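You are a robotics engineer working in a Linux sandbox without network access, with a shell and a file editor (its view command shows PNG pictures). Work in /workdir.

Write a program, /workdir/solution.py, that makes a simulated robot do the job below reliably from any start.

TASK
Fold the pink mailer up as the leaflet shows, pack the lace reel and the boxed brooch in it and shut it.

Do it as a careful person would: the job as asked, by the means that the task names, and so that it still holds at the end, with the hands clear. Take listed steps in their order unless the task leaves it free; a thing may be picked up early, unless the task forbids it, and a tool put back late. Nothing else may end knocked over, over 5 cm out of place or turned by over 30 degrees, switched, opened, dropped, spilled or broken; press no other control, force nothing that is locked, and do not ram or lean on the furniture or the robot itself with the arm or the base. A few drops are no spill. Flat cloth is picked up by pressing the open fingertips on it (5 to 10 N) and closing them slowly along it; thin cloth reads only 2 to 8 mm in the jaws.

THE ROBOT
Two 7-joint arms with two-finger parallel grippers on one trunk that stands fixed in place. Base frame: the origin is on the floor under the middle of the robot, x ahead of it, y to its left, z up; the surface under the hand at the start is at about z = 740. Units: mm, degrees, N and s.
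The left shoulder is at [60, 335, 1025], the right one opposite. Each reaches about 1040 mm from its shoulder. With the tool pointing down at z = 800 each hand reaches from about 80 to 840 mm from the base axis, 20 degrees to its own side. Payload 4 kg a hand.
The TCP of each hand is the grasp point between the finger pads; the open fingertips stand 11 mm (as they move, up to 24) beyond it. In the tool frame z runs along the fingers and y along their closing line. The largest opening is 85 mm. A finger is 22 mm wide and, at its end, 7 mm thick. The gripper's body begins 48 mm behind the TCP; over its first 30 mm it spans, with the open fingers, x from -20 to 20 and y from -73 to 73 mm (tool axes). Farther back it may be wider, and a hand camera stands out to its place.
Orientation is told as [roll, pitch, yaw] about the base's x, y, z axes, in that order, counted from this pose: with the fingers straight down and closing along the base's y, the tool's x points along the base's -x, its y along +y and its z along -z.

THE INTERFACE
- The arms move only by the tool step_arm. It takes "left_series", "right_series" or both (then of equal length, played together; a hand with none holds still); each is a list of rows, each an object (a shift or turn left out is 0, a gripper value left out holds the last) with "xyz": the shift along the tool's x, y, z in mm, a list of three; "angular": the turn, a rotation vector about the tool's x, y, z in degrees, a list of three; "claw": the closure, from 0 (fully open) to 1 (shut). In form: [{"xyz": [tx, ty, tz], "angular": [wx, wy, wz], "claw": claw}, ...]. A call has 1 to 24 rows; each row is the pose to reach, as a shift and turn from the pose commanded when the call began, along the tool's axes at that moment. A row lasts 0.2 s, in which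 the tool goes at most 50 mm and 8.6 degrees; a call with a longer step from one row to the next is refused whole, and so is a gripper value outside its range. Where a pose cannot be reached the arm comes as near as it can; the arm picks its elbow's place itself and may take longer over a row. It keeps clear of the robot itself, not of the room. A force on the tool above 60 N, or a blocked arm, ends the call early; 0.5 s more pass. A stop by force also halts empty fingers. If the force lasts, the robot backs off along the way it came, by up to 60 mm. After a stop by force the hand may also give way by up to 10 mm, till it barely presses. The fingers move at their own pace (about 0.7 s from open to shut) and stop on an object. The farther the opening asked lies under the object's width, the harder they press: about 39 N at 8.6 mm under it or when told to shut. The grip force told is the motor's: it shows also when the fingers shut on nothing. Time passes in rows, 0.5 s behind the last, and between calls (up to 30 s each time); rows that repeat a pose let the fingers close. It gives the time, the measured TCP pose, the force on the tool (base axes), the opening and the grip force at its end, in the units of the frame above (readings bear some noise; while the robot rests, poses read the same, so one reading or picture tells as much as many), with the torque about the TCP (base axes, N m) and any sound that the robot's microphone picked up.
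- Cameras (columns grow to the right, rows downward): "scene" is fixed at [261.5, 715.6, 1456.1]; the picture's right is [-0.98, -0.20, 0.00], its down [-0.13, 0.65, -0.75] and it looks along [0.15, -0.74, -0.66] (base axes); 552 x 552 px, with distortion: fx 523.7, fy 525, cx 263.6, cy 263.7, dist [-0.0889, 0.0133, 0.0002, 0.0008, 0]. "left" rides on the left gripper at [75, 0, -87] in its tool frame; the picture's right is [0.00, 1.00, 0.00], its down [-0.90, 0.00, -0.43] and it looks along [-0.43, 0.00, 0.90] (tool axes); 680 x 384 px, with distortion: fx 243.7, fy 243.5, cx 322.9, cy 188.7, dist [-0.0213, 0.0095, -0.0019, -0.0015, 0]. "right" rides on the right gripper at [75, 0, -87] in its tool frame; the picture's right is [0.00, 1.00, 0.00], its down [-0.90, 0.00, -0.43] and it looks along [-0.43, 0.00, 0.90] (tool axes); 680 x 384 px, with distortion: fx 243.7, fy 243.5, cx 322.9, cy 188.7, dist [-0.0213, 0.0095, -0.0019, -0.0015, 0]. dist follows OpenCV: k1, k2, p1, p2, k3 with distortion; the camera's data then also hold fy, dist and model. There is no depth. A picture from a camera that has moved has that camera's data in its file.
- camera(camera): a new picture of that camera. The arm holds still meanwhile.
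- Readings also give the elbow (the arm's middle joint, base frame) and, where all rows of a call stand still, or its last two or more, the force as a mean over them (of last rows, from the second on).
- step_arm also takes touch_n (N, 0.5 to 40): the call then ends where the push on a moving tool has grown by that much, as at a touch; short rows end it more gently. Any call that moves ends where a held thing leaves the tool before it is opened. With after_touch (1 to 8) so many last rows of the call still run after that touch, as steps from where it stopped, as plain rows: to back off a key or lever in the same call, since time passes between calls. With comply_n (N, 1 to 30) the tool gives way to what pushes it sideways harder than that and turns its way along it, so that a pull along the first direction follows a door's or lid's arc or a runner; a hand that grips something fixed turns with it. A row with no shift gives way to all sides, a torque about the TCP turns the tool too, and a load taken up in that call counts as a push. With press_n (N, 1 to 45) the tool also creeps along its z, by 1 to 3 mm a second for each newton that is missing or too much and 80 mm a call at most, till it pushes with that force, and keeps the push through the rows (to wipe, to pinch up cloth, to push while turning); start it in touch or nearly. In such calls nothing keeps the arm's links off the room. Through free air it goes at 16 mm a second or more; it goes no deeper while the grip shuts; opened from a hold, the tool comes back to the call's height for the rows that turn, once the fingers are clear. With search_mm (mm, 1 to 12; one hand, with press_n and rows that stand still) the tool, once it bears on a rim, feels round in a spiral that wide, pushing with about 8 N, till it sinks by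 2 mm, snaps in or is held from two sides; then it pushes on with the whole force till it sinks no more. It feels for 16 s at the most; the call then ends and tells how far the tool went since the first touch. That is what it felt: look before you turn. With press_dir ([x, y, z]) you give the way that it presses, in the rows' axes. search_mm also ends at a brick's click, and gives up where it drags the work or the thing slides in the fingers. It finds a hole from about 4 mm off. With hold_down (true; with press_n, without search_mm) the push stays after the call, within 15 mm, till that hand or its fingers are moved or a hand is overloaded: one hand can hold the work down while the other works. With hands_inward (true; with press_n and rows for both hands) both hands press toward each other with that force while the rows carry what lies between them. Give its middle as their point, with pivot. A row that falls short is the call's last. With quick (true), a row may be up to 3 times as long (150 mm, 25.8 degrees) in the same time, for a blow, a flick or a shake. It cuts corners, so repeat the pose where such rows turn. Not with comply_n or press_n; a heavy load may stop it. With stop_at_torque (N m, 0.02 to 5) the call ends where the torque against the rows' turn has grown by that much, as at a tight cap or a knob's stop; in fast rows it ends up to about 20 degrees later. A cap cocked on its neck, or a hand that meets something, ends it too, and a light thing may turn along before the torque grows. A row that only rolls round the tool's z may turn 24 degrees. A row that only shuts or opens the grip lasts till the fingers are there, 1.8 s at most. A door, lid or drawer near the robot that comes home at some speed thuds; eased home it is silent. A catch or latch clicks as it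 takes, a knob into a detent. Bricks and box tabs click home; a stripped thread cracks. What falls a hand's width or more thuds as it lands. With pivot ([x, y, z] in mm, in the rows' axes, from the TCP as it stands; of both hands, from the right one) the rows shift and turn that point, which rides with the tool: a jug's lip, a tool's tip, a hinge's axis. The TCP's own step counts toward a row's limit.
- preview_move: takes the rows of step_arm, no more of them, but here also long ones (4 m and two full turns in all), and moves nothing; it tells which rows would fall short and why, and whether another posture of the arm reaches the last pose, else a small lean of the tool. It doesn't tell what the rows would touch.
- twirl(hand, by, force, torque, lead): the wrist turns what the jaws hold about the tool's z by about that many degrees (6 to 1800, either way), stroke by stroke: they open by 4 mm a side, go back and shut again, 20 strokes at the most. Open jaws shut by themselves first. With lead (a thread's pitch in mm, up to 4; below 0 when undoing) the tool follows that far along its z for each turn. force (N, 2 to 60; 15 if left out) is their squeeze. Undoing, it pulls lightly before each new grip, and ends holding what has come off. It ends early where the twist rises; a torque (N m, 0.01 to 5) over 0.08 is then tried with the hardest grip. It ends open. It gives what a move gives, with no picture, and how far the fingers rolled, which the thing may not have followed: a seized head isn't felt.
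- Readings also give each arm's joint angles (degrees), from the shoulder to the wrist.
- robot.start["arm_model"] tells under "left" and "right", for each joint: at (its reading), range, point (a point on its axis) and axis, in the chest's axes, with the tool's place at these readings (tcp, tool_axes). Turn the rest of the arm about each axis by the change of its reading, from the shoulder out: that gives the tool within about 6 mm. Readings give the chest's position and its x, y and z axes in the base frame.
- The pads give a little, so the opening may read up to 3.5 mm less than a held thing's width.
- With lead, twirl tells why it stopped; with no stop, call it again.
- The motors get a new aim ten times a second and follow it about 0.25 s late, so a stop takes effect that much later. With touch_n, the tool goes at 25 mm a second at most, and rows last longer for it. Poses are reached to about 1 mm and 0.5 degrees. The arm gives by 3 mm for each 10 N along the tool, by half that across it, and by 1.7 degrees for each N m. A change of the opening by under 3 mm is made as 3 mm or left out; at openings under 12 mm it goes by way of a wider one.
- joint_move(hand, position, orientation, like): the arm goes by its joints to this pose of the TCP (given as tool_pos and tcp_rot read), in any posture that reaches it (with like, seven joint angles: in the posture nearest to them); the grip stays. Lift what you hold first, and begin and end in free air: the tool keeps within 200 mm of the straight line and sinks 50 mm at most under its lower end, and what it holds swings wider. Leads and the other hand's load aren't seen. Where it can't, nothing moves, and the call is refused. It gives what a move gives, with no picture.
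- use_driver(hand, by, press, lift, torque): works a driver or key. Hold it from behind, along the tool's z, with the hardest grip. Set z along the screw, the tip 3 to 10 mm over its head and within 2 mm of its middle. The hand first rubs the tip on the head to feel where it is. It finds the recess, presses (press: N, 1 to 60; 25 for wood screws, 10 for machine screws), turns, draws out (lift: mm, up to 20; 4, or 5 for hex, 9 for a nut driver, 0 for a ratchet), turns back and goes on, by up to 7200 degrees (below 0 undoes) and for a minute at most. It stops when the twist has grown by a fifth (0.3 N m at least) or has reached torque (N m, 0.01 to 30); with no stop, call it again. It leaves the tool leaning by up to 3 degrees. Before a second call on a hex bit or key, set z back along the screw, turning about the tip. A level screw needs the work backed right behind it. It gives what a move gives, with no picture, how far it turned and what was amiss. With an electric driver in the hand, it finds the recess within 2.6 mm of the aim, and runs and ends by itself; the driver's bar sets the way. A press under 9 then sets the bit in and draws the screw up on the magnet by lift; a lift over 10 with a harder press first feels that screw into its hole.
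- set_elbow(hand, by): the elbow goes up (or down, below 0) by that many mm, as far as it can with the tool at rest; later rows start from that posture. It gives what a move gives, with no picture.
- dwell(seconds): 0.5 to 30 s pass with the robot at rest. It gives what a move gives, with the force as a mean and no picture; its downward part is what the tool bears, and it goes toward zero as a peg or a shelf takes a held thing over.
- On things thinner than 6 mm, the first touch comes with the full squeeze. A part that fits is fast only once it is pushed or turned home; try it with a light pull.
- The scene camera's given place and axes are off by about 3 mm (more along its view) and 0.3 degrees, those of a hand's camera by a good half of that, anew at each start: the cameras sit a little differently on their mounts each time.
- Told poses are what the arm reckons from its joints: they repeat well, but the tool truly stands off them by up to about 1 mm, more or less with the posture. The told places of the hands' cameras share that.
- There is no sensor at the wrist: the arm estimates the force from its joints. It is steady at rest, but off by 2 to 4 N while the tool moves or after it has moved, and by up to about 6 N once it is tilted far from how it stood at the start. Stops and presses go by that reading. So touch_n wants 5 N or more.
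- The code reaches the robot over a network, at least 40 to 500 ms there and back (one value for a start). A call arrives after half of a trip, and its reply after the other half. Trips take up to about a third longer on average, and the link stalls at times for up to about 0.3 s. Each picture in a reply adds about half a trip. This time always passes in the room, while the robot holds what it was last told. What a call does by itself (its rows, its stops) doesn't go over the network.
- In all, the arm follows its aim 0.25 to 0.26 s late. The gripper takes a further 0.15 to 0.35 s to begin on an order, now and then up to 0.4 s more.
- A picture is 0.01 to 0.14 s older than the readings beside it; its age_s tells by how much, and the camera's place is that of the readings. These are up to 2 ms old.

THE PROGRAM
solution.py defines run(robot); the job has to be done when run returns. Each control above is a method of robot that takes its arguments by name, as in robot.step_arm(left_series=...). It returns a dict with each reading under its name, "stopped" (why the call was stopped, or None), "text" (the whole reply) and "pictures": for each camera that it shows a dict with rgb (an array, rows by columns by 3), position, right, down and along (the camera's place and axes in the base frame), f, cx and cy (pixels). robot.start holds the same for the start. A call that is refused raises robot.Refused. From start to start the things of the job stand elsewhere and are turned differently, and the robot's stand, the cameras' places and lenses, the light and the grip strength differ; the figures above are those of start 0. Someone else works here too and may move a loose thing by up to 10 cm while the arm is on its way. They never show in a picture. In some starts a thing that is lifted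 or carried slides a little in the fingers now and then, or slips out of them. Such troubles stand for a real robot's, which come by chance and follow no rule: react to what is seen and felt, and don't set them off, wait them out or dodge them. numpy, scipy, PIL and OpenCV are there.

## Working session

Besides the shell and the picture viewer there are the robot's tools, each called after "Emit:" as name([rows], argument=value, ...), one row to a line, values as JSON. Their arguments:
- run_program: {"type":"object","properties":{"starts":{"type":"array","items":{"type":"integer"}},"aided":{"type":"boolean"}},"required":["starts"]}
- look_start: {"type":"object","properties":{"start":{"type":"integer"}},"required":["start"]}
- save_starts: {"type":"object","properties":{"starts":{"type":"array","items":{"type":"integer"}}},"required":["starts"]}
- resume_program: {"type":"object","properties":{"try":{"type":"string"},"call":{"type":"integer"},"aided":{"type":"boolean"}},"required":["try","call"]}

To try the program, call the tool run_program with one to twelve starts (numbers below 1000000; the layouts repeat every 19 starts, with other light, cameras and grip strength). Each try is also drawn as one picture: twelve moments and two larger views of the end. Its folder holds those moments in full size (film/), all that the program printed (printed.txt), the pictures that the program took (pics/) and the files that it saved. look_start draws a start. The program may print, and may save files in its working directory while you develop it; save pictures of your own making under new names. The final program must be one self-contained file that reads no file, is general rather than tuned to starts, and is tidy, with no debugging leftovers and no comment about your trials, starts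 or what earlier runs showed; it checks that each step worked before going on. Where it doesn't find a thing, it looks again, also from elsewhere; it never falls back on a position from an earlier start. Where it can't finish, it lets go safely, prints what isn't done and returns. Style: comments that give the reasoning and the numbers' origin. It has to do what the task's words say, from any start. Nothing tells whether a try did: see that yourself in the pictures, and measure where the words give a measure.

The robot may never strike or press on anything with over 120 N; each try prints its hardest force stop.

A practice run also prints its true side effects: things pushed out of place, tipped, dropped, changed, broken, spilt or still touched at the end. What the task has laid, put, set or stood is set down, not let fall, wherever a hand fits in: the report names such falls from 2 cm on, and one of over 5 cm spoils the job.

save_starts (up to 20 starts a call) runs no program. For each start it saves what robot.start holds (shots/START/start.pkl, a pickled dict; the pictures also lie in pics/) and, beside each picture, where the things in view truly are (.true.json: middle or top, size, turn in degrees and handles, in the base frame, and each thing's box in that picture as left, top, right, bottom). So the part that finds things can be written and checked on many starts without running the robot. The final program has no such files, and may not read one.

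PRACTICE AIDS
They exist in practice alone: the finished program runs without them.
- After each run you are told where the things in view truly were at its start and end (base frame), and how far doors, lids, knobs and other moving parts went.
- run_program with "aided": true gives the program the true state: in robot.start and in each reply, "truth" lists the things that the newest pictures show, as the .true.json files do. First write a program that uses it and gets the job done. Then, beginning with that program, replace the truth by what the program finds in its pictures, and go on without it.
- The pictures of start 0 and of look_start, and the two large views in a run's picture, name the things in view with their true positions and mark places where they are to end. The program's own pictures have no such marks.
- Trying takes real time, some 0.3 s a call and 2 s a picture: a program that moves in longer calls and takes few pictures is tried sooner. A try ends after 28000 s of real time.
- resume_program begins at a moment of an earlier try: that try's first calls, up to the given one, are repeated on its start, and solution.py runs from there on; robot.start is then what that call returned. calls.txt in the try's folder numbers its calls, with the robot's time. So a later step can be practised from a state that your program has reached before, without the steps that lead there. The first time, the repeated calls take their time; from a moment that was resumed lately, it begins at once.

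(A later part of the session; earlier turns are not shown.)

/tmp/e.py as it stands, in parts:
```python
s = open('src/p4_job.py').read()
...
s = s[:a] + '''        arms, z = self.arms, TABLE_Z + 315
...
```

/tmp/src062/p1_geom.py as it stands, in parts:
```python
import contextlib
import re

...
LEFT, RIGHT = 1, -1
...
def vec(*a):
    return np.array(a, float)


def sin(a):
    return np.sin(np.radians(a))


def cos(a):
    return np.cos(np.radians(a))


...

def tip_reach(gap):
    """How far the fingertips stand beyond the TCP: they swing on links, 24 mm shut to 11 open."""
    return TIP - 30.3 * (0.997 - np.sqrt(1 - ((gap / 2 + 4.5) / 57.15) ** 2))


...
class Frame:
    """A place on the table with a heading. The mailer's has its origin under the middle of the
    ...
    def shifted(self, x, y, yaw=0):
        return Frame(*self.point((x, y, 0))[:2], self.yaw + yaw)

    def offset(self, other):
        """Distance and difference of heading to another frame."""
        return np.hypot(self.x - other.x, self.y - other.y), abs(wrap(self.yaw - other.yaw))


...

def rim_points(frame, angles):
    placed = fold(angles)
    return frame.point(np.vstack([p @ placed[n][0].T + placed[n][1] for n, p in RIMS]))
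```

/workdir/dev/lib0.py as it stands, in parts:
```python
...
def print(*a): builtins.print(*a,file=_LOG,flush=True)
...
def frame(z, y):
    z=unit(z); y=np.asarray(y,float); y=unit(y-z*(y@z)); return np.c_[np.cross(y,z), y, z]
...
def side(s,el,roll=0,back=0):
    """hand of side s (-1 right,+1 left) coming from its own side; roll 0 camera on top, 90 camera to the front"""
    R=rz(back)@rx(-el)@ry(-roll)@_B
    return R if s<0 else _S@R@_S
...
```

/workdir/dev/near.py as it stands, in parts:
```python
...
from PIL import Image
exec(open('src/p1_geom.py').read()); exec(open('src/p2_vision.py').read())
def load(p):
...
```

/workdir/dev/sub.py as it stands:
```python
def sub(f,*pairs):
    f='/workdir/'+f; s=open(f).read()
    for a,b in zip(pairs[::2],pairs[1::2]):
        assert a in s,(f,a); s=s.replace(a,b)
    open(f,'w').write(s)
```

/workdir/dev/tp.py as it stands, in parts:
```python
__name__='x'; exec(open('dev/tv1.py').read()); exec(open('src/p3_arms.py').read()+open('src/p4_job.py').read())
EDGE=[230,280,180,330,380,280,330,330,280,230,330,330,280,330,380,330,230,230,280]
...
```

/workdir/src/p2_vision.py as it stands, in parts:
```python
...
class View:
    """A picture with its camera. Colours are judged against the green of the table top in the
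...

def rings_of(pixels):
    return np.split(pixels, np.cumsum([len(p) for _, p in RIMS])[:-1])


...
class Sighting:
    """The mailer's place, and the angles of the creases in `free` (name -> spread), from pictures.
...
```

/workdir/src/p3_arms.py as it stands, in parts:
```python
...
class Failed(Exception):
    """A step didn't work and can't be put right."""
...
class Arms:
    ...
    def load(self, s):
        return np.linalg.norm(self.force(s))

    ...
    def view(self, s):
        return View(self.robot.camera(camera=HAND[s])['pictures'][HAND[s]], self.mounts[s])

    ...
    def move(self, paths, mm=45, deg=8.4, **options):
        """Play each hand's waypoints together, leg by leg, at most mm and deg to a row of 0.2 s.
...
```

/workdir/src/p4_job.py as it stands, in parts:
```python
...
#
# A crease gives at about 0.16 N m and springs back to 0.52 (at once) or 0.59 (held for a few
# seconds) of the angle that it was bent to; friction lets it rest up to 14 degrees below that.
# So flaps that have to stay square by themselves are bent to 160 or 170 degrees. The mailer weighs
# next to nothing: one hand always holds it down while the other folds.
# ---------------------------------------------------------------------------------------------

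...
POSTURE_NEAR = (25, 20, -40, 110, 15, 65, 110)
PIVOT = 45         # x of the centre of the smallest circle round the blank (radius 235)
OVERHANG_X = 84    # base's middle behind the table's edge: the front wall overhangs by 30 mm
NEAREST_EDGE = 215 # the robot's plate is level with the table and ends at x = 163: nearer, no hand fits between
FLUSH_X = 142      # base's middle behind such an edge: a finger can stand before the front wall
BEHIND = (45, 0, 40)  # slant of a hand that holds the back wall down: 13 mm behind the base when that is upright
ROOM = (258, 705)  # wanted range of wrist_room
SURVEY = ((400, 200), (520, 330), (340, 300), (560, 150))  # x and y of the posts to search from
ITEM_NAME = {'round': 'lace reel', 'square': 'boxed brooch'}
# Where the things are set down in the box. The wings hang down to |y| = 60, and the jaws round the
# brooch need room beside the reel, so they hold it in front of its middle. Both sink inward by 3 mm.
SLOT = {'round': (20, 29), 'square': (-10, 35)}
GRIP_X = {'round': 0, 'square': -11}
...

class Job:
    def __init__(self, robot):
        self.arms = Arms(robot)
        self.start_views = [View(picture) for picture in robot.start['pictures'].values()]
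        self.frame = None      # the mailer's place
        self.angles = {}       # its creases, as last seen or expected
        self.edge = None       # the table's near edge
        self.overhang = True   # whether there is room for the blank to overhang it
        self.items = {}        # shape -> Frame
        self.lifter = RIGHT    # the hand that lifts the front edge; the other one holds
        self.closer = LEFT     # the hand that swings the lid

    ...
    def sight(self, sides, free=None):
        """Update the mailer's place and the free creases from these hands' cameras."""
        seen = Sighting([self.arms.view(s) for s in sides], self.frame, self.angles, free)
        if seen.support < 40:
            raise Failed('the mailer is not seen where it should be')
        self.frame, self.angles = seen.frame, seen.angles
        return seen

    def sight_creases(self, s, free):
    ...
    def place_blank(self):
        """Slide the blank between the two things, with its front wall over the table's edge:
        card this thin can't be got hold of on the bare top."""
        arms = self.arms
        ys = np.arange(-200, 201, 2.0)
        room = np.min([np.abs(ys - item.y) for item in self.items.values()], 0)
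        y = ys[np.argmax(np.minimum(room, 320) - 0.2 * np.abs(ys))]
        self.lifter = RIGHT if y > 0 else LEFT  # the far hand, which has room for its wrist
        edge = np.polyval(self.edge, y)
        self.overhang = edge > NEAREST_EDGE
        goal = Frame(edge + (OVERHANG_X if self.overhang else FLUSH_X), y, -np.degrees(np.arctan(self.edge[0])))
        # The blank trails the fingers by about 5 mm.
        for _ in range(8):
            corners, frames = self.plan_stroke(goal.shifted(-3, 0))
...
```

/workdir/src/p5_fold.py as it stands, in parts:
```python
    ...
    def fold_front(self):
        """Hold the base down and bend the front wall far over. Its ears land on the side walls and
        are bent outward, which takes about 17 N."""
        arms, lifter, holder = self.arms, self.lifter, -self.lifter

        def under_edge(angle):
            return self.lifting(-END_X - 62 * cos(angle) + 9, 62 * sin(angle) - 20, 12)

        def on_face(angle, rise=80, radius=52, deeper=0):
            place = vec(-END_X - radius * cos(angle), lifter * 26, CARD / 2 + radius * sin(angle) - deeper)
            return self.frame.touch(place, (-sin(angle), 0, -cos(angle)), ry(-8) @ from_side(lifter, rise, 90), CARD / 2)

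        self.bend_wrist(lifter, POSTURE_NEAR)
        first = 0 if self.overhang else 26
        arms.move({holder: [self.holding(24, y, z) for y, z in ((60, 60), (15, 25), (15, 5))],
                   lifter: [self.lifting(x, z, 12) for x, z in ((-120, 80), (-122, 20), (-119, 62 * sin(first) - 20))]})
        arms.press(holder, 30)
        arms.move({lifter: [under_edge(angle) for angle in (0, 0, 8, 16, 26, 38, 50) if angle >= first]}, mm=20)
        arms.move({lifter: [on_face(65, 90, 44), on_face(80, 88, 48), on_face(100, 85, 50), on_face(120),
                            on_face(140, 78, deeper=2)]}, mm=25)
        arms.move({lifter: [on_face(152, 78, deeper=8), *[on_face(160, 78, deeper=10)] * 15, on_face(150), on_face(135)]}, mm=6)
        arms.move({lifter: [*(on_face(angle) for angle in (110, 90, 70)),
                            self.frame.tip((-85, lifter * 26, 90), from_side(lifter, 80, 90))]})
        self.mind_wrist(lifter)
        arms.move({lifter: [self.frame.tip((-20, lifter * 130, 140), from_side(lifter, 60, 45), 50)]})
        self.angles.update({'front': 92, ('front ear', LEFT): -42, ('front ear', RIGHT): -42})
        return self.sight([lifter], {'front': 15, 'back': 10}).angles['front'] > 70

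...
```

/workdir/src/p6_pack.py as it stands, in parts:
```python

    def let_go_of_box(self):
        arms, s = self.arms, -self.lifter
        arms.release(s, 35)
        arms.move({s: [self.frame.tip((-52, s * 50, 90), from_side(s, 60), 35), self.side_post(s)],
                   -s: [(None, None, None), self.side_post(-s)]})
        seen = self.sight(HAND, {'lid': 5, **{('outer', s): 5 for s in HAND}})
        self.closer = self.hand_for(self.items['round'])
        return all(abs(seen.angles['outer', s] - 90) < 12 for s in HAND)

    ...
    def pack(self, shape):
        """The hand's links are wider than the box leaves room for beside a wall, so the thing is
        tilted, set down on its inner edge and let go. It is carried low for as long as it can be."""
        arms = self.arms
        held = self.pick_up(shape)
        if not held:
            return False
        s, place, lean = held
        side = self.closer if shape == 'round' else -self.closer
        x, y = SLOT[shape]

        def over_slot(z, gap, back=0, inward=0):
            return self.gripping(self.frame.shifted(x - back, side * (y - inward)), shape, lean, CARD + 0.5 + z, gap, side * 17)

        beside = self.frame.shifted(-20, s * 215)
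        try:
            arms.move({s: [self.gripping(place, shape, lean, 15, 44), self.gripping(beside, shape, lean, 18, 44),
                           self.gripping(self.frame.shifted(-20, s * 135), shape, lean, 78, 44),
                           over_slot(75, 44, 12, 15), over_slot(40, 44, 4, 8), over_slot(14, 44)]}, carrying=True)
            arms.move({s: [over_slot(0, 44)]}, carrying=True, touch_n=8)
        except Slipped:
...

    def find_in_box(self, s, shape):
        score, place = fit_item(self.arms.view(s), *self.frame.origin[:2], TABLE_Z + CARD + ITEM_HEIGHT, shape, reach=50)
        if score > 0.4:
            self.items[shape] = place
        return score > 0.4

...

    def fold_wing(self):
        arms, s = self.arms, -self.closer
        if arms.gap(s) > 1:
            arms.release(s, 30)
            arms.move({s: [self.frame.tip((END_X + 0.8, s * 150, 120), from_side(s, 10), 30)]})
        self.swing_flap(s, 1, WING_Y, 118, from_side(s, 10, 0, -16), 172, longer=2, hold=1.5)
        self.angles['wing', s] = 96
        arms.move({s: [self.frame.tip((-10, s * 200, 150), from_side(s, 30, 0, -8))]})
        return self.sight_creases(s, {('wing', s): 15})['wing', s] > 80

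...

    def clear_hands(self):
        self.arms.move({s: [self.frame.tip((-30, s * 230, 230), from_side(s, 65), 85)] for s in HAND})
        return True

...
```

```bash
cd /workdir && ls runs/070_start10 runs/070_start10/pics | head -70 | tr '\n' ' '; echo; cat runs/070_start10/pics/$(ls runs/070_start10/pics | grep json | grep -v true | sed -n 5p) | head -c 900; echo; ls dev; python - <<'E'
import pickle
R=pickle.load(open('/workdir/runs/070_start10/record.pkl','rb'))
for r in R: print(r[0], r[1] if r[0]!='sight' else (r[3],), end=' | ')
E
```

```text
runs/070_start10: calls.txt film film.png joints.pkl log.txt pics printed.txt record.pkl solution.py states.pkl  runs/070_start10/pics: 000_left.json 000_left.png 000_right.json 000_right.png 000_scene.json 000_scene.png 008_left.json 008_left.png 009_right.json 009_right.png 012_left.json 012_left.png 013_right.json 013_right.png 015_left.json 015_left.png 016_right.json 016_right.png 019_left.json 019_left.png 020_right.json 020_right.png 032_left.json 032_left.png 033_right.json 033_right.png 047_left.json 047_left.png 060_right.json 060_right.png 070_right.json 070_right.png 080_right.json 080_right.png 099_left.json 099_left.png 108_left.json 108_left.png 117_left.json 117_left.png 131_left.json 131_left.png 132_right.json 132_right.png 134_left.json 134_left.png 136_left.json 136_left.png 139_left.json 139_left.png 145_left.json 145_left.png 152_right.json 152_right.png 154_right.json 154_right.png 156_right.json 
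{"position": [356.8, -199.1, 1136.6], "right": [0.0006, 1.0, 0.0034], "down": [0.9922, -0.001, 0.1241], "along": [0.1241, 0.0032, -0.9922], "f": 243.7, "cx": 322.9, "cy": 188.7, "fy": 243.5, "dist": [-0.0213, 0.0095, -0.0019, -0.0015, 0], "model": "radial", "age_s": 0.102}
F
L
LL
S
build.py
e1.py
e10.py
e11.py
e12.py
e13.py
e14.py
e15.py
e16.py
e17.py
e18.py
e19.py
e2.py
e20.py
e21.py
e22.py
e23.py
e24.py
e25.py
e26.py
e27.py
e28.py
e3.py
e4.py
e5.py
e6.py
e7.py
e8.py
e9.py
fake.py
g1.py
geo.py
harness.py
jh.py
kin.py
lib0.py
mk.sh
mont.py
near.py
psi.py
q.py
s2.py
s3.py
s4.py
sub.py
t1.py
tp.py
trace.py
tv1.py
tv2.py
tv3.py
tv4.py
vis.py
x1.py
6 left | 7 right | 9 left | 10 right | 12 left | 13 right | 15 left | 16 right | sight (({1: 'left', -1: 'right'}, {'back': 10, 'lid': 5, 'front': 5}),) | 25 left | 26 right | sight (([1], {'front': 15, 'back': 10}),) | 37 left | sight (([-1], {'front': 10, 'lid': 5}),) | 47 right | sight (([-1], {'front': 3, ('back ear', -1): 15, ('front ear', -1): 15}),) | 55 right | 63 right | sight (([1], {('front ear', 1): 10}),) | 79 left | sight (([1], {'front': 3, ('back ear', 1): 15, ('front ear', 1): 15}),) | 87 left | 95 left | sight (({1: 'left', -1: 'right'}, {'lid': 5, ('outer', 1): 5, ('outer', -1): 5}),) | 107 left | 108 right | 110 left | 112 left | 114 left | 120 left | 125 right | 127 right | 129 right | 135 right | sight (({1: 'left', -1: 'right'}, {'lid': 5}),) | 138 left | 139 right | 155 right | 162 right | sight (({1: 'left', -1: 'right'}, {'lid': 8}),) | 172 left | 173 right | 
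```

```bash
cd /workdir && dev/S 070 | cut -c1-260; cat dev/sub.py; sed -n 1,60p dev/fake.py
```

```text
# 070_start10
  sights 2,2,0/319 1,0,-0/171 0,2,-0/141 1,1,-0/183 -2,-2,-0/118 -0,1,0/134 1,-0,-0/196 0,-0,-0/192 -1,-0,0/159
  18 t58 take_posture:616 l F1,1,1 e0 g0 J[  2  21 -42  85  14  80 135] r F1,0,1 e1 g0
  35 t102 take_posture:616 l F2,-3,-1 e1 g0 J[ 40  11  36 103 141 -70 -36] r F0,-2,31 e9 g0 [417 -43 -1 t0]
  grip z26.7 G30
  122 t266 take_posture:616 l F1,-2,1 e1 g85 J[ 34  16  31  96 140 -73 -36] r F2,0,1 e0 g0
  159 t330 swing:1344 l F1,-3,7 e2 g6 r F0,0,0 e1 g0 [460 -48 0 t0] l=63 tf=109
      lace reel true [18.5 27.3 12. ] -13.0 0 
      boxed brooch true [ -9.4 -35.2  12. ] 179.0 0 
  ALL DONE bw=91 fw=89 l=92 lbe=90 lfe=89 liw=87 llw=103 low=90 lwt=92 rbe=90 rfe=89 riw=85 rlw=93 row=90 rwt=94 tf=88
# 070_start15
  sights -1,-0,0/353 -2,1,-0/176 -2,2,-0/125 -2,-1,-0/169 -2,0,0/116 -1,1,0/137 -2,1,-0/175 -2,1,-0/180 -2,2,0/208
  18 t63 take_posture:616 l F-1,-2,0 e0 g0 J[ 34  24 -11  74   5  82 135] r F1,0,0 e1 g0
  35 t110 take_posture:616 l F-1,-1,0 e1 g0 J[ 44  15  25  97 141 -64 -49] r F-3,-1,29 e8 g0 [418 -137 -3 t0]
  grip z24.8 G36
  80 t194 take_posture:616 l F0,0,-1 e12 g0 J[ 21  41  28 127  92 -68 -19] r F-2,2,22 e6 g3 [448 -142 -1 t0]
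  98 t226 take_posture:616 l F1,-1,1 e1 g0 J[ 21  40  28 126  92 -67 -20] r F-1,1,20 e6 g3
  159 t338 swing:1344 l F3,-1,7 e3 g6 r F-2,-1,-1 e1 g0 [452 -143 0 t0] l=63 tf=108
      lace reel true [21.1 25.8 12. ] -29.0 0 
      boxed brooch true [ -8.8 -33.3  12. ] 179.0 0 
  ALL DONE bw=91 fw=89 l=92 lbe=90 lfe=89 liw=85 llw=103 low=90 lwt=95 rbe=90 rfe=89 riw=86 rlw=96 row=90 rwt=94 tf=88
# 070_start16
  sights 1,2,-0/353 1,1,0/202 0,-0,-0/142 0,1,0/182 -1,4,1/111 -0,2,0/137 1,2,-0/213 1,2,-0/232 -0,2,0/198
  18 t65 take_posture:616 l F-1,0,1 e1 g0 r F0,0,-2 e0 g0 J[  5   7 -38  99   4  76 137]
  35 t113 take_posture:616 l F-2,3,30 e8 g0 r F-1,3,1 e0 g0 J[ 14  -3   1 116 147 -64 -43]
  grip z22.5 G22
  79 t203 take_posture:616 l F-2,1,15 e5 g3 r F-3,4,-1 e6 g0 J[  8  42  35 127 105 -76 -12]
  137 t314 take_posture:616 l F-1,-1,0 e1 g0 J[  0  44  39 123 111 -81 -10] r F-3,2,-1 e1 g0
  159 t361 swing:1344 l F2,-1,8 e3 g6 r F-3,0,0 e1 g0 [438 32 -1 t0] bw=91 l=62 tf=107
      lace reel true [20.  28.7 12. ] 133.0 0 
      boxed brooch true [ -6.9 -32.3  12. ] 89.0 0 
  ALL DONE bw=91 fw=89 l=92 lbe=90 lfe=89 liw=85 llw=103 low=90 lwt=94 rbe=90 rfe=89 riw=85 rlw=96 row=90 rwt=95 tf=88
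# 070_start7
  sights 0,1,0/373 0,1,-0/142 -2,3,0/140 -1,1,0/195 -1,-1,-0/114 -0,2,0/129 -0,1,-0/188 -0,1,0/189 -1,1,-0/209
  37 t87 take_posture:616 l F1,1,2 e1 g0 J[ 30  20 -14  81   5  79 136] r F-2,1,1 e1 g0
  54 t132 take_posture:616 l F2,1,1 e0 g0 J[ 39  11  21 102 143 -63 -48] r F-4,-3,30 e8 g0
  grip z23.3 G26
  98 t215 take_posture:616 l F2,0,1 e8 g0 J[ 19  42  32 124  96 -72 -20] r F-3,0,19 e6 g3
  176 t350 swing:1344 l F7,-1,9 e4 g6 r F-1,1,-1 e1 g0 [458 -110 -1 t0] bw=91 l=62 tf=107
      lace reel true [20.1 26.7 12. ] 68.0 0 
      boxed brooch true [-10.8 -33.4  12. ] 178.0 0 
  ALL DONE bw=91 fw=89 l=92 lbe=90 lfe=89 liw=92 llw=103 low=90 lwt=87 rbe=90 rfe=89 riw=85 rlw=94 row=90 rwt=94 tf=88
def sub(f,*pairs):
    f='/workdir/'+f; s=open(f).read()
    for a,b in zip(pairs[::2],pairs[1::2]):
        assert a in s,(f,a); s=s.replace(a,b)
    open(f,'w').write(s)
"""Kinematic dry run of the whole job: python dev/fake.py [layouts] [+extra.py] [-v]"""
import glob,json,sys,traceback,warnings
exec(open('/workdir/dev/kin.py').read())
exec(''.join(open(f).read() for f in sorted(glob.glob('/workdir/src/p*.py'))))
np.set_printoptions(suppress=True,precision=0,linewidth=220)
EDGES=[230,280,180,330,380,280,330,330,280,230,330,330,280,330,380,330,230,230,280]
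def truth(n):
    T={}
    for f in glob.glob(f'/workdir/shots/{n}/pics/*.true.json'):
        for t in json.load(open(f))['things']: T[t['name']]=t
    return T
def segdist(a,b,c,d):
    t=np.linspace(0,1,9)[:,None]; return np.linalg.norm((a+t*(b-a))[:,None]-(c+t*(d-c)),axis=2).min()
class Fake:
    class Refused(Exception): pass
    def __init__(s,n):
        S=pickle.load(open(f'/workdir/shots/{n}/start.pkl','rb')); s.K={h:Kin(h) for h in HAND.values()}
        s.q={h:np.radians(S[h+'_joint angles']) for h in s.K}; s.cmd={h:s.K[h].fk(s.q[h])[:2] for h in s.K}; s.g={h:85 for h in s.K}; s.t=0; s.rows=[]; s.jm=''; s.step=''
        s.start=dict(s.reply(),pictures={})
    def reply(s):
        o={'stopped':None,'text':'','heard':'click','time':s.t}
        for h in s.K:
            p,R,_,P=s.K[h].fk(s.q[h])
            o.update({h+'_tool_pos':p,h+'_tcp_rot':Rot.from_matrix(R@DOWN.T).as_euler('xyz',degrees=True),h+'_force':[0,0,0],h+'_finger_gap':s.g[h],h+'_finger_force':20,h+'_joint angles':np.degrees(s.q[h]),h+'_elbow':P[3]})
        return o
    def note(s):
        fr=[f for f in traceback.extract_stack() if f.filename=='<string>' and f.name not in ('move','play','press','grip','release')][-1]
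        r={'step':s.step,'line':'%s:%d'%(fr.name,fr.lineno)}
        for h in s.K:
            p,R,_,P=s.K[h].fk(s.q[h]); r[h]=(np.degrees(s.q[h]),P[3],P[5],p,np.linalg.norm(p-s.cmd[h][0])+3*np.degrees(Rot.from_matrix(R.T@s.cmd[h][1]).magnitude()),R)
        s.rows.append(r)
    def step_arm(s,left_series=None,right_series=None,**k):
        S={h:v for h,v in (('left',left_series),('right',right_series)) if v}; c0=dict(s.cmd)
        for i in range(len(list(S.values())[0])):
            for h,v in S.items():
                p,R=c0[h]; r=v[i]; new=(p+R@r['xyz'],R@Rot.from_rotvec(r['angular'],degrees=True).as_matrix())
                old=s.cmd[h]; rv=Rot.from_matrix(old[1].T@new[1]).as_rotvec()
                assert np.linalg.norm(new[0]-old[0])<=50 and np.degrees(np.linalg.norm(rv))<=8.6,'row too long'
                for f in (.5,1): s.q[h]=s.K[h].step(s.q[h],old[0]+f*(new[0]-old[0]),old[1]@Rot.from_rotvec(f*rv).as_matrix())
                s.cmd[h]=new
                if 'claw' in r: s.g[h]=85*(1-r['claw'])
            s.t+=.2; s.note()
        s.t+=.8
        return s.reply()
    def dwell(s,seconds): s.t+=seconds; return s.reply()
    def joint_move(s,hand,position,orientation,like):
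        q0=s.q[hand]; s.cmd[hand]=(vec(*position),Rot.from_euler('xyz',orientation,degrees=True).as_matrix()@DOWN)
        s.q[hand]=s.K[hand].step(np.radians(like),*s.cmd[hand],it=100); s.t+=15; s.jm+=' %s:%s%s'%(s.step[:9],hand[0],'!' if q0[5]>0 else ''); s.note(); return s.reply()
    def set_elbow(s,hand,by):
        K=s.K[hand]; q=s.q[hand]; z1=K.fk(q)[3][3][2]+by
        for _ in range(400):
            _,_,J,P=K.fk(q); nv=np.linalg.svd(J)[2][-1]*.02; dz=K.fk(q+nv)[3][3][2]-P[3][2]
            q2=K.step(q+nv*np.sign(dz*by),*s.cmd[hand]); z=K.fk(q2)[3][3][2]
            if (z-P[3][2])*np.sign(by)<.05 or (z-z1)*by>0: break
            q=q2
        s.q[hand]=q; s.t+=2; s.note(); return s.reply()
class Seen: pass
def install(job,n):
    T=truth(n); m=T['pink mailer']; blank=Frame(*m['centre'][:2],wrap(m['yaw']+90))
    items={k:Frame(*T[v]['centre'][:2],wrap(T[v]['yaw'],90) if k=='square' else 0) for k,v in ITEM_NAME.items()}
```

```bash
cd /workdir && cat > dev/tv5.py <<'E'
import glob,json,pickle,time,sys
from PIL import Image
exec(''.join(open(f).read() for f in sorted(glob.glob('/workdir/src/p*.py'))))
np.set_printoptions(suppress=True,precision=1,linewidth=220)
def load(d):
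    R=pickle.load(open(d+'/record.pkl','rb')); files=sorted(f for f in glob.glob(d+'/pics/*.png') if not f.split('/')[-1].startswith('000'))
    out=[];k=0;cur=None
    for r in R:
        if r[0]=='sight': cur=dict(frame=Frame(*r[1]),angles=r[2],sides=list(r[3][0]),free=r[3][1] if len(r[3])>1 else None,mounts=r[5],views=[]); out.append(cur); continue
        f=files[k]; k+=1; assert r[1] in f
        if cur and len(cur['views'])<len(cur['sides']):
            pic=json.load(open(f[:-4]+'.json')); pic['rgb']=np.array(Image.open(f).convert('RGB'))
            cur['views'].append(View(pic,cur['mounts'][LEFT if r[1]=='left' else RIGHT]))
    return out
if __name__=='__main__':
  rng=np.random.default_rng(0)
  for d in sorted(glob.glob('/workdir/runs/070_*')):
    S=load(d)
    for i,one in ((0,False),(6,False),(7,False),(7,True)):
        c=S[i]; V=c['views'][:1] if one else c['views']; ref=Sighting(V,c['frame'],c['angles'],c['free']); txt=''
        for r,a in ((40,0),(70,0),(100,0),(100,15)):
            t=rng.uniform(0,360); g=c['frame'].shifted(r*cos(t),r*sin(t),a)
            s1=Sighting(V,g,c['angles'],c['free'])
            s2=Sighting(V,Sighting(V,g,c['angles'],sway=24).frame,c['angles'],c['free'])
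            txt+='  %d: %.0f/%d %.0f/%d'%(r,s1.frame.offset(ref.frame)[0],s1.support,s2.frame.offset(ref.frame)[0],s2.support)
        print(d[-7:],i,one,ref.support,txt,flush=True)
E
time python dev/tv5.py
```

```text
start10 0 False 319   40: 0/329 0/325  70: 1/248 0/317  100: 0/319 0/320  100: 0/319 0/321
start10 6 False 196   40: 0/202 21/17  70: 0/201 19/14  100: 0/195 33/13  100: 0/196 0/198
start10 7 False 192   40: 0/196 14/16  70: 0/194 0/192  100: 0/191 0/195  100: 0/193 0/193
start10 7 True 98   40: 0/95 0/94  70: 0/94 0/96  100: 0/96 0/96  100: 0/94 0/96
start15 0 False 353   40: 0/354 0/352  70: 0/353 0/353  100: 0/334 0/359  100: 0/302 0/359
start15 6 False 175   40: 0/177 17/16  70: 0/180 0/180  100: 0/180 0/176  100: 0/182 0/178
start15 7 False 180   40: 0/180 0/182  70: 0/183 0/182  100: 0/187 0/186  100: 35/18 0/182
start15 7 True 103   40: 0/102 0/99  70: 0/101 0/100  100: 0/103 81/3  100: 0/104 207/0
start16 0 False 353   40: 0/358 0/351  70: 0/331 0/360  100: 0/317 0/356  100: 63/26 0/362
start16 6 False 213   40: 0/211 0/217  70: 0/213 44/110  100: 0/215 0/225  100: 0/212 32/40
start16 7 False 232   40: 0/231 0/230  70: 0/228 29/35  100: 0/228 24/32  100: 0/227 24/38
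start16 7 True 113   40: 0/110 0/110  70: 0/110 35/31  100: 38/39 34/29  100: 0/111 0/110
_start7 0 False 373   40: 0/374 0/376  70: 0/368 0/376  100: 0/374 0/378  100: 0/314 0/378
_start7 6 False 188   40: 0/187 23/14  70: 0/186 22/14  100: 0/186 19/14  100: 0/185 0/188
_start7 7 False 189   40: 0/184 0/189  70: 0/187 33/21  100: 0/189 0/191  100: 33/20 0/186
_start7 7 True 101   40: 0/104 0/103  70: 0/100 44/66  100: 33/17 0/101  100: 32/17 33/15
real	1m9.823s
user	1m9.109s
sys	0m0.255s
```

```bash
cd /workdir && cat > dev/tv6.py <<'E'
__name__='x'; exec(open('dev/tv5.py').read())
rng=np.random.default_rng(1)
for d in sorted(glob.glob('/workdir/runs/070_*')):
    S=load(d)
    for i,one in ((0,False),(6,False),(7,False),(7,True)):
        c=S[i]; V=c['views'][:1] if one else c['views']; ref=Sighting(V,c['frame'],c['angles'],c['free']); txt=''
        for k in range(10):
            r,a=100,rng.uniform(-20,20)
            t=rng.uniform(0,360); g=c['frame'].shifted(r*cos(t),r*sin(t),a)
            s1=Sighting(V,g,c['angles'],c['free'])
            if s1.frame.offset(ref.frame)[0]>3:
                s2=Sighting(V,s1.frame,c['angles'],c['free'])
                s3=max((Sighting(V,s1.frame.shifted(x,y),c['angles'],c['free']) for x,y in ((30,0),(-30,0),(0,30),(0,-30))),key=lambda s:s.support)
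                txt+='  | '+' '.join('%.0f/%d'%(s.frame.offset(ref.frame)[0],s.support) for s in (s1,s2,s3))
        print(d[-7:],i,one,ref.support,txt,flush=True)
E
time python dev/tv6.py
```

```text
start10 0 False 319   | 59/27 0/322 0/326  | 54/36 1/247 0/332  | 68/24 70/23 0/316  | 73/24 0/322 0/328
start10 6 False 196   | 33/38 0/201 0/202
start10 7 False 192 
start10 7 True 98   | 30/22 21/33 0/105  | 30/24 15/36 0/102  | 19/35 1/90 0/107
start15 0 False 353   | 66/30 0/357 0/358  | 65/28 0/359 0/359
start15 6 False 175   | 21/14 18/13 17/12
start15 7 False 180 
start15 7 True 103   | 46/64 46/64 46/66
start16 0 False 353   | 62/32 0/361 0/357  | 63/32 0/353 0/365  | 127/23 61/31 66/30  | 56/25 0/304 0/360  | 73/29 62/29 0/361
start16 6 False 213   | 29/38 30/39 28/44  | 43/76 26/40 31/59  | 33/46 34/40 32/39
start16 7 False 232   | 3/107 0/231 0/231  | 40/57 23/37 40/50  | 41/43 25/36 41/42  | 39/35 25/38 41/45  | 27/36 28/41 29/45
start16 7 True 113   | 19/24 18/24 45/72  | 15/17 16/14 45/76  | 10/15 13/23 0/111  | 30/18 24/11 0/111  | 38/41 35/29 35/30
_start7 0 False 373   | 87/18 74/26 67/29  | 67/26 0/375 0/379  | 69/24 68/24 0/378  | 74/30 68/21 0/373
_start7 6 False 188   | 33/30 0/187 0/189  | 33/28 31/33 0/184  | 31/32 34/24 0/188  | 33/28 33/31 0/188  | 22/12 22/15 22/17
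_start7 7 False 189   | 24/8 21/13 21/13  | 30/33 0/190 0/190  | 31/20 0/186 0/190  | 34/19 22/10 38/15
_start7 7 True 101   | 23/35 0/101 0/101  | 32/16 33/13 32/15  | 44/64 45/67 44/67
real	3m10.674s
user	3m10.353s
sys	0m0.251s
```

```bash
cd /workdir && grep -h "   sight" runs/06[1-9]*/log.txt runs/07*/log.txt | sed -E 's/.* n([0-9]+) ?(.*)/\1 \2/' | sort -n | head -12; grep -h "   sight" runs/06[1-9]*/log.txt runs/07*/log.txt | wc -l
```

```text
92 lfe -35(-38)
100 fw 90(90) lbe 83(88) lfe 84(92)
106 lfe -35(-38)
107 fw 89(90) lbe 82(88) lfe 84(92)
108 lfe -36(-39)
109 lfe -35(-38)
110 fw 95(88) l 3(1)
110 rfe -35(-38)
111 fw 87(90) rbe 83(92) rfe 84(89)
111 rfe -35(-39)
112 fw 93(88) bw 38(38)
112 lfe -37(-40)
181
```

```bash
cd /workdir && cp -r src src_070 && python - <<'E'
exec(open('dev/sub.py').read())
sub('src/p1_geom.py','import contextlib\n','''"""Folds the pink mailer up, packs the lace reel and the boxed brooch in it and shuts it.

The order is the leaflet's: front and back wall up, ears in, side walls up and rolled over the ears,
wings and tuck flap bent, lid shut. A model of the mailer is fitted to the hand cameras' pictures
for its place and its creases' angles, and all moves are laid out in the mailer's own frame.
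"""
import contextlib
''',
'''def tip_reach(gap):
    """How far the fingertips stand beyond the TCP: they swing on links, 24 mm shut to 11 open."""''',
'''def tip_reach(gap):
    """How far the fingertips stand beyond the TCP: they swing on 57 mm links, from 24 mm when shut
    to 11 when open."""''',
'''def rim_points(frame, angles):
''','''def rim_points(frame, angles):
    """RIMS in the base frame, for a mailer at this place with these crease angles."""
''')
sub('src/p2_vision.py','''def rings_of(pixels):
''','''def rings_of(pixels):
    """The rim's pixels, split into one ring for each face of each panel."""
''')
sub('src/p4_job.py',
'''# A crease gives at about 0.16 N m and springs back to 0.52 (at once) or 0.59 (held for a few
# seconds) of the angle that it was bent to; friction lets it rest up to 14 degrees below that.
# So flaps that have to stay square by themselves are bent to 160 or 170 degrees. The mailer weighs
# next to nothing: one hand always holds it down while the other folds.
''','''# A crease of this card gives at about 0.16 N m. Let go, it keeps 0.52 of the angle that it was bent
# to, or 0.59 if it was held there for a few seconds; friction lets it rest up to 14 degrees lower.
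# So flaps that have to stay square by themselves are bent to 160 or 170 degrees. The mailer weighs
# next to nothing: one hand always holds it down while the other folds.
# Places are in the mailer's frame, and come from its pattern and the size of the fingers.
''',
'''PIVOT = 45         # x of the centre of the smallest circle round the blank (radius 235)
OVERHANG_X = 84    # base's middle behind the table's edge: the front wall overhangs by 30 mm
NEAREST_EDGE = 215 # the robot's plate is level with the table and ends at x = 163: nearer, no hand fits between
FLUSH_X = 142      # base's middle behind such an edge: a finger can stand before the front wall
BEHIND = (45, 0, 40)  # slant of a hand that holds the back wall down: 13 mm behind the base when that is upright
ROOM = (258, 705)  # wanted range of wrist_room
SURVEY = ((400, 200), (520, 330), (340, 300), (560, 150))  # x and y of the posts to search from
''','''ROOM = (258, 705)   # wanted range of wrist_room: the elbow's range less a margin
SURVEY = ((400, 200), (520, 330), (340, 300), (560, 150))  # x and y of the posts to search from
PIVOT = 45          # x of the centre of the smallest circle round the blank (radius 235)
OVERHANG_X = 84     # base's middle behind the table's edge: the front wall overhangs by 30 mm
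# The robot's plate is level with the table and ends at x = 163. No hand fits between it and an edge
# nearer than NEAREST_EDGE; the blank then stays on the top, with room for a finger before it.
NEAREST_EDGE, FLUSH_X = 215, 142
# Rise, roll and swing of a hand that holds the back wall down: 13 mm clear of the upright base.
BEHIND = (45, 0, 40)
''',
'''# Where the things are set down in the box. The wings hang down to |y| = 60, and the jaws round the
# brooch need room beside the reel, so they hold it in front of its middle. Both sink inward by 3 mm.
''','''# x and |y| at which the things are set down, side by side. The lid's wings hang down beside them at
# |y| = 60. The jaws round the brooch need room, so they hold it ahead of the reel, at GRIP_X from its
# middle. Being let go from a tilt, both end about 3 mm farther inward.
''',
'''class Job:
    def __init__''','''class Job:
    """The steps. Each returns whether its check shows that it worked."""

    def __init__''',
'''        """Update the mailer's place and the free creases from these hands' cameras."""
        seen = Sighting([self.arms.view(s) for s in sides], self.frame, self.angles, free)
        if seen.support < 40:
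            raise Failed('the mailer is not seen where it should be')
        self.frame, self.angles = seen.frame, seen.angles
        return seen
''','''        """Update the mailer's place and the free creases from these hands' cameras. One view shows
        about 100 points of its outline. With too few, or few for a mailer that seems to have been
        moved, the hands look again from higher up."""
        arms, guess = self.arms, self.frame
        for look in range(3):
            if look:
                arms.move({s: [(arms.aim[s][0] + vec(0, 0, 50), None, None)] for s in sides})
            seen = Sighting([arms.view(s) for s in sides], guess, self.angles, free)
            if seen.support >= (40 if seen.frame.offset(self.frame)[0] < 15 else 80):
                self.frame, self.angles = seen.frame, seen.angles
                return seen
            guess = seen.frame
        raise Failed('the mailer is not to be seen')
''',
'''        """Slide the blank between the two things, with its front wall over the table's edge:
        card this thin can't be got hold of on the bare top."""''',
'''        """Slide the blank between the two things and square to the table's edge. Where there is room
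        its front wall overhangs, since card this thin is hard to get hold of on the bare top."""''',
'''        ys = np.arange(-200, 201, 2.0)
''','''        ys = np.arange(-200, 201, 2.0)  # far from both things, but near the robot's middle
''')
sub('src/p5_fold.py',
'''        """Hold the base down and bend the front wall far over. Its ears land on the side walls and
        are bent outward, which takes about 17 N."""''',
'''        """Hold the base down and bend the front wall far over. Its ears land on the side walls and
        are bent outward, which takes about 17 N. It has to end between 85 and 91 degrees, or the
        inner side walls catch on its ears or on itself: 3 s at the peak leave it near 89."""''')
sub('src/p6_pack.py',
'''    def let_go_of_box(self):
''','''    def let_go_of_box(self):
        """With both hands off, see whether the side walls stay up."""
''',
'''        s, place, lean = held
''','''        s, place, lean = held
        # Nothing holds the box, so it may have been moved. If not, two cameras have placed it better.
        known = self.frame
        if self.sight([-s]).frame.offset(known)[0] < 8:
            self.frame = known
''',
'''    def find_in_box(self, s, shape):
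''','''    def find_in_box(self, s, shape):
        """Whether the thing lies in the box. The walls' shade weakens its outline there."""
''',
'''    def fold_wing(self):
''','''    def fold_wing(self):
        """The hand that held the lid lets go and folds the wing on its side a little past square."""
''',
'''    def clear_hands(self):
''','''    # -- Ending -------------------------------------------------------------------------------------

    def clear_hands(self):
''')
E
python - <<'E'
import re
for f in ('p1_geom','p2_vision','p3_arms','p4_job','p5_fold','p6_pack','p7_run'):
    L=open('/workdir/src/%s.py'%f).read().splitlines()
    print(f,max(map(len,L)),sum(len(l)>120 for l in L),[len(l) for l in L if re.match(r'\s*# --',l)])
E
```

```text
p1_geom 102 0 [95, 95, 95, 95]
p2_vision 114 0 [95, 95]
p3_arms 109 0 [95, 95]
p4_job 125 2 [95, 95, 97, 97, 99]
p5_fold 129 12 [101, 101]
p6_pack 128 3 [99, 101, 101]
p7_run 98 0 []
```

```bash
cd /workdir && python - <<'E'
import re,glob
for f in sorted(glob.glob('src/p*.py')):
    L=open(f).read().split('\n')
    for i,l in enumerate(L):
        m=re.match(r'(\s*# -- .*?) -+$',l)
        if m: L[i]=(m.group(1)+' ').ljust(99,'-')
        elif re.match(r'# -{20,}$',l): L[i]='# '.ljust(99,'-')
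        if len(L[i])>120: print(f[4:6],i+1,L[i])
    open(f,'w').write('\n'.join(L))
E
```

```text
p4 111         arms.move({s: [(vec(*arms.aim[s][0][:2], 1030), None, 85), (vec(x, middle + s * y, 1030), axes, 85)] for s in HAND})
p4 146         places = [place for place in (Frame(np.polyval(self.edge, goal.y) + 160, goal.y + y, goal.yaw) for y in (0, 35, -35))
p5 60             return self.frame.tip(vec(END_X, s * 40, z + CARD / 2) + 2 * END_X * leaning(90 - angle), from_side(s, 90), gap)
p5 69             arms.move({s: [pad(angle, reach - push, lean - angle) for angle in (2, *range(6, peak, 4), peak, peak, peak)]}, mm=3)
p5 70             arms.move({s: [pad(0.45 * peak, reach - push / 2, lean - 0.45 * peak), pad(0.3 * peak, reach + 9, lean)]}, mm=6)
p5 73                                                (60, 144, 22, 60), (75, 140, 14, 45), (89, 134, 0, 30))] + [on_wall(90)]}, mm=20)
p5 98             return self.frame.touch(place, (-sin(angle), 0, -cos(angle)), ry(-8) @ from_side(lifter, rise, 90), CARD / 2)
p5 108         arms.move({lifter: [on_face(152, 78, deeper=8), *[on_face(160, 78, deeper=10)] * 15, on_face(150), on_face(135)]}, mm=6)
p5 152         arms.move({holder: [self.holding(-22, 60, 60), self.frame.tip((20, holder * 150, 130), from_side(holder, 45, 45, 8))]})
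p5 189         arms.move({s: [*(behind(angle) for angle in angles[:3:-1] + [100]), at(21, crease_y + 26), at(21, 145, 8)]}, mm=30)
p5 214         stops = ((-84, 130), (-84, 66), (-66, 66), (-60, 66), (-60, 66), (-74, 66), (-74, 150)) if s != self.lifter else ()
p5 250             arms.move({s: [self.frame.tip((0, s * 140, 60), from_side(s, 28)), *self.poking(s, 20), *self.poking(s, -20),
p5 269         arms.move({s: [outer_finger(y, z, 38, 50) for y, z in ((195, 38), (165, 42), (135, 46), (110, 47), (86, 46))]}, mm=30)
p5 270         arms.move({s: [outer_finger(85.5, *stop) for stop in ((44, 60, 50), (38, 75, 45), (32, 90, 40), (27, 90, 34))]}, mm=20)
p6 101             return self.gripping(self.frame.shifted(x - back, side * (y - inward)), shape, lean, CARD + 0.5 + z, gap, side * 17)
p6 124         score, place = fit_item(self.arms.view(s), *self.frame.origin[:2], TABLE_Z + CARD + ITEM_HEIGHT, shape, reach=50)
p6 216             arms.move({guide: [self.frame.tip((60, guide * 30, 250), DOWN), on_tuck(0, 0, 85, 14), on_tuck(0, 0, off=14),
```

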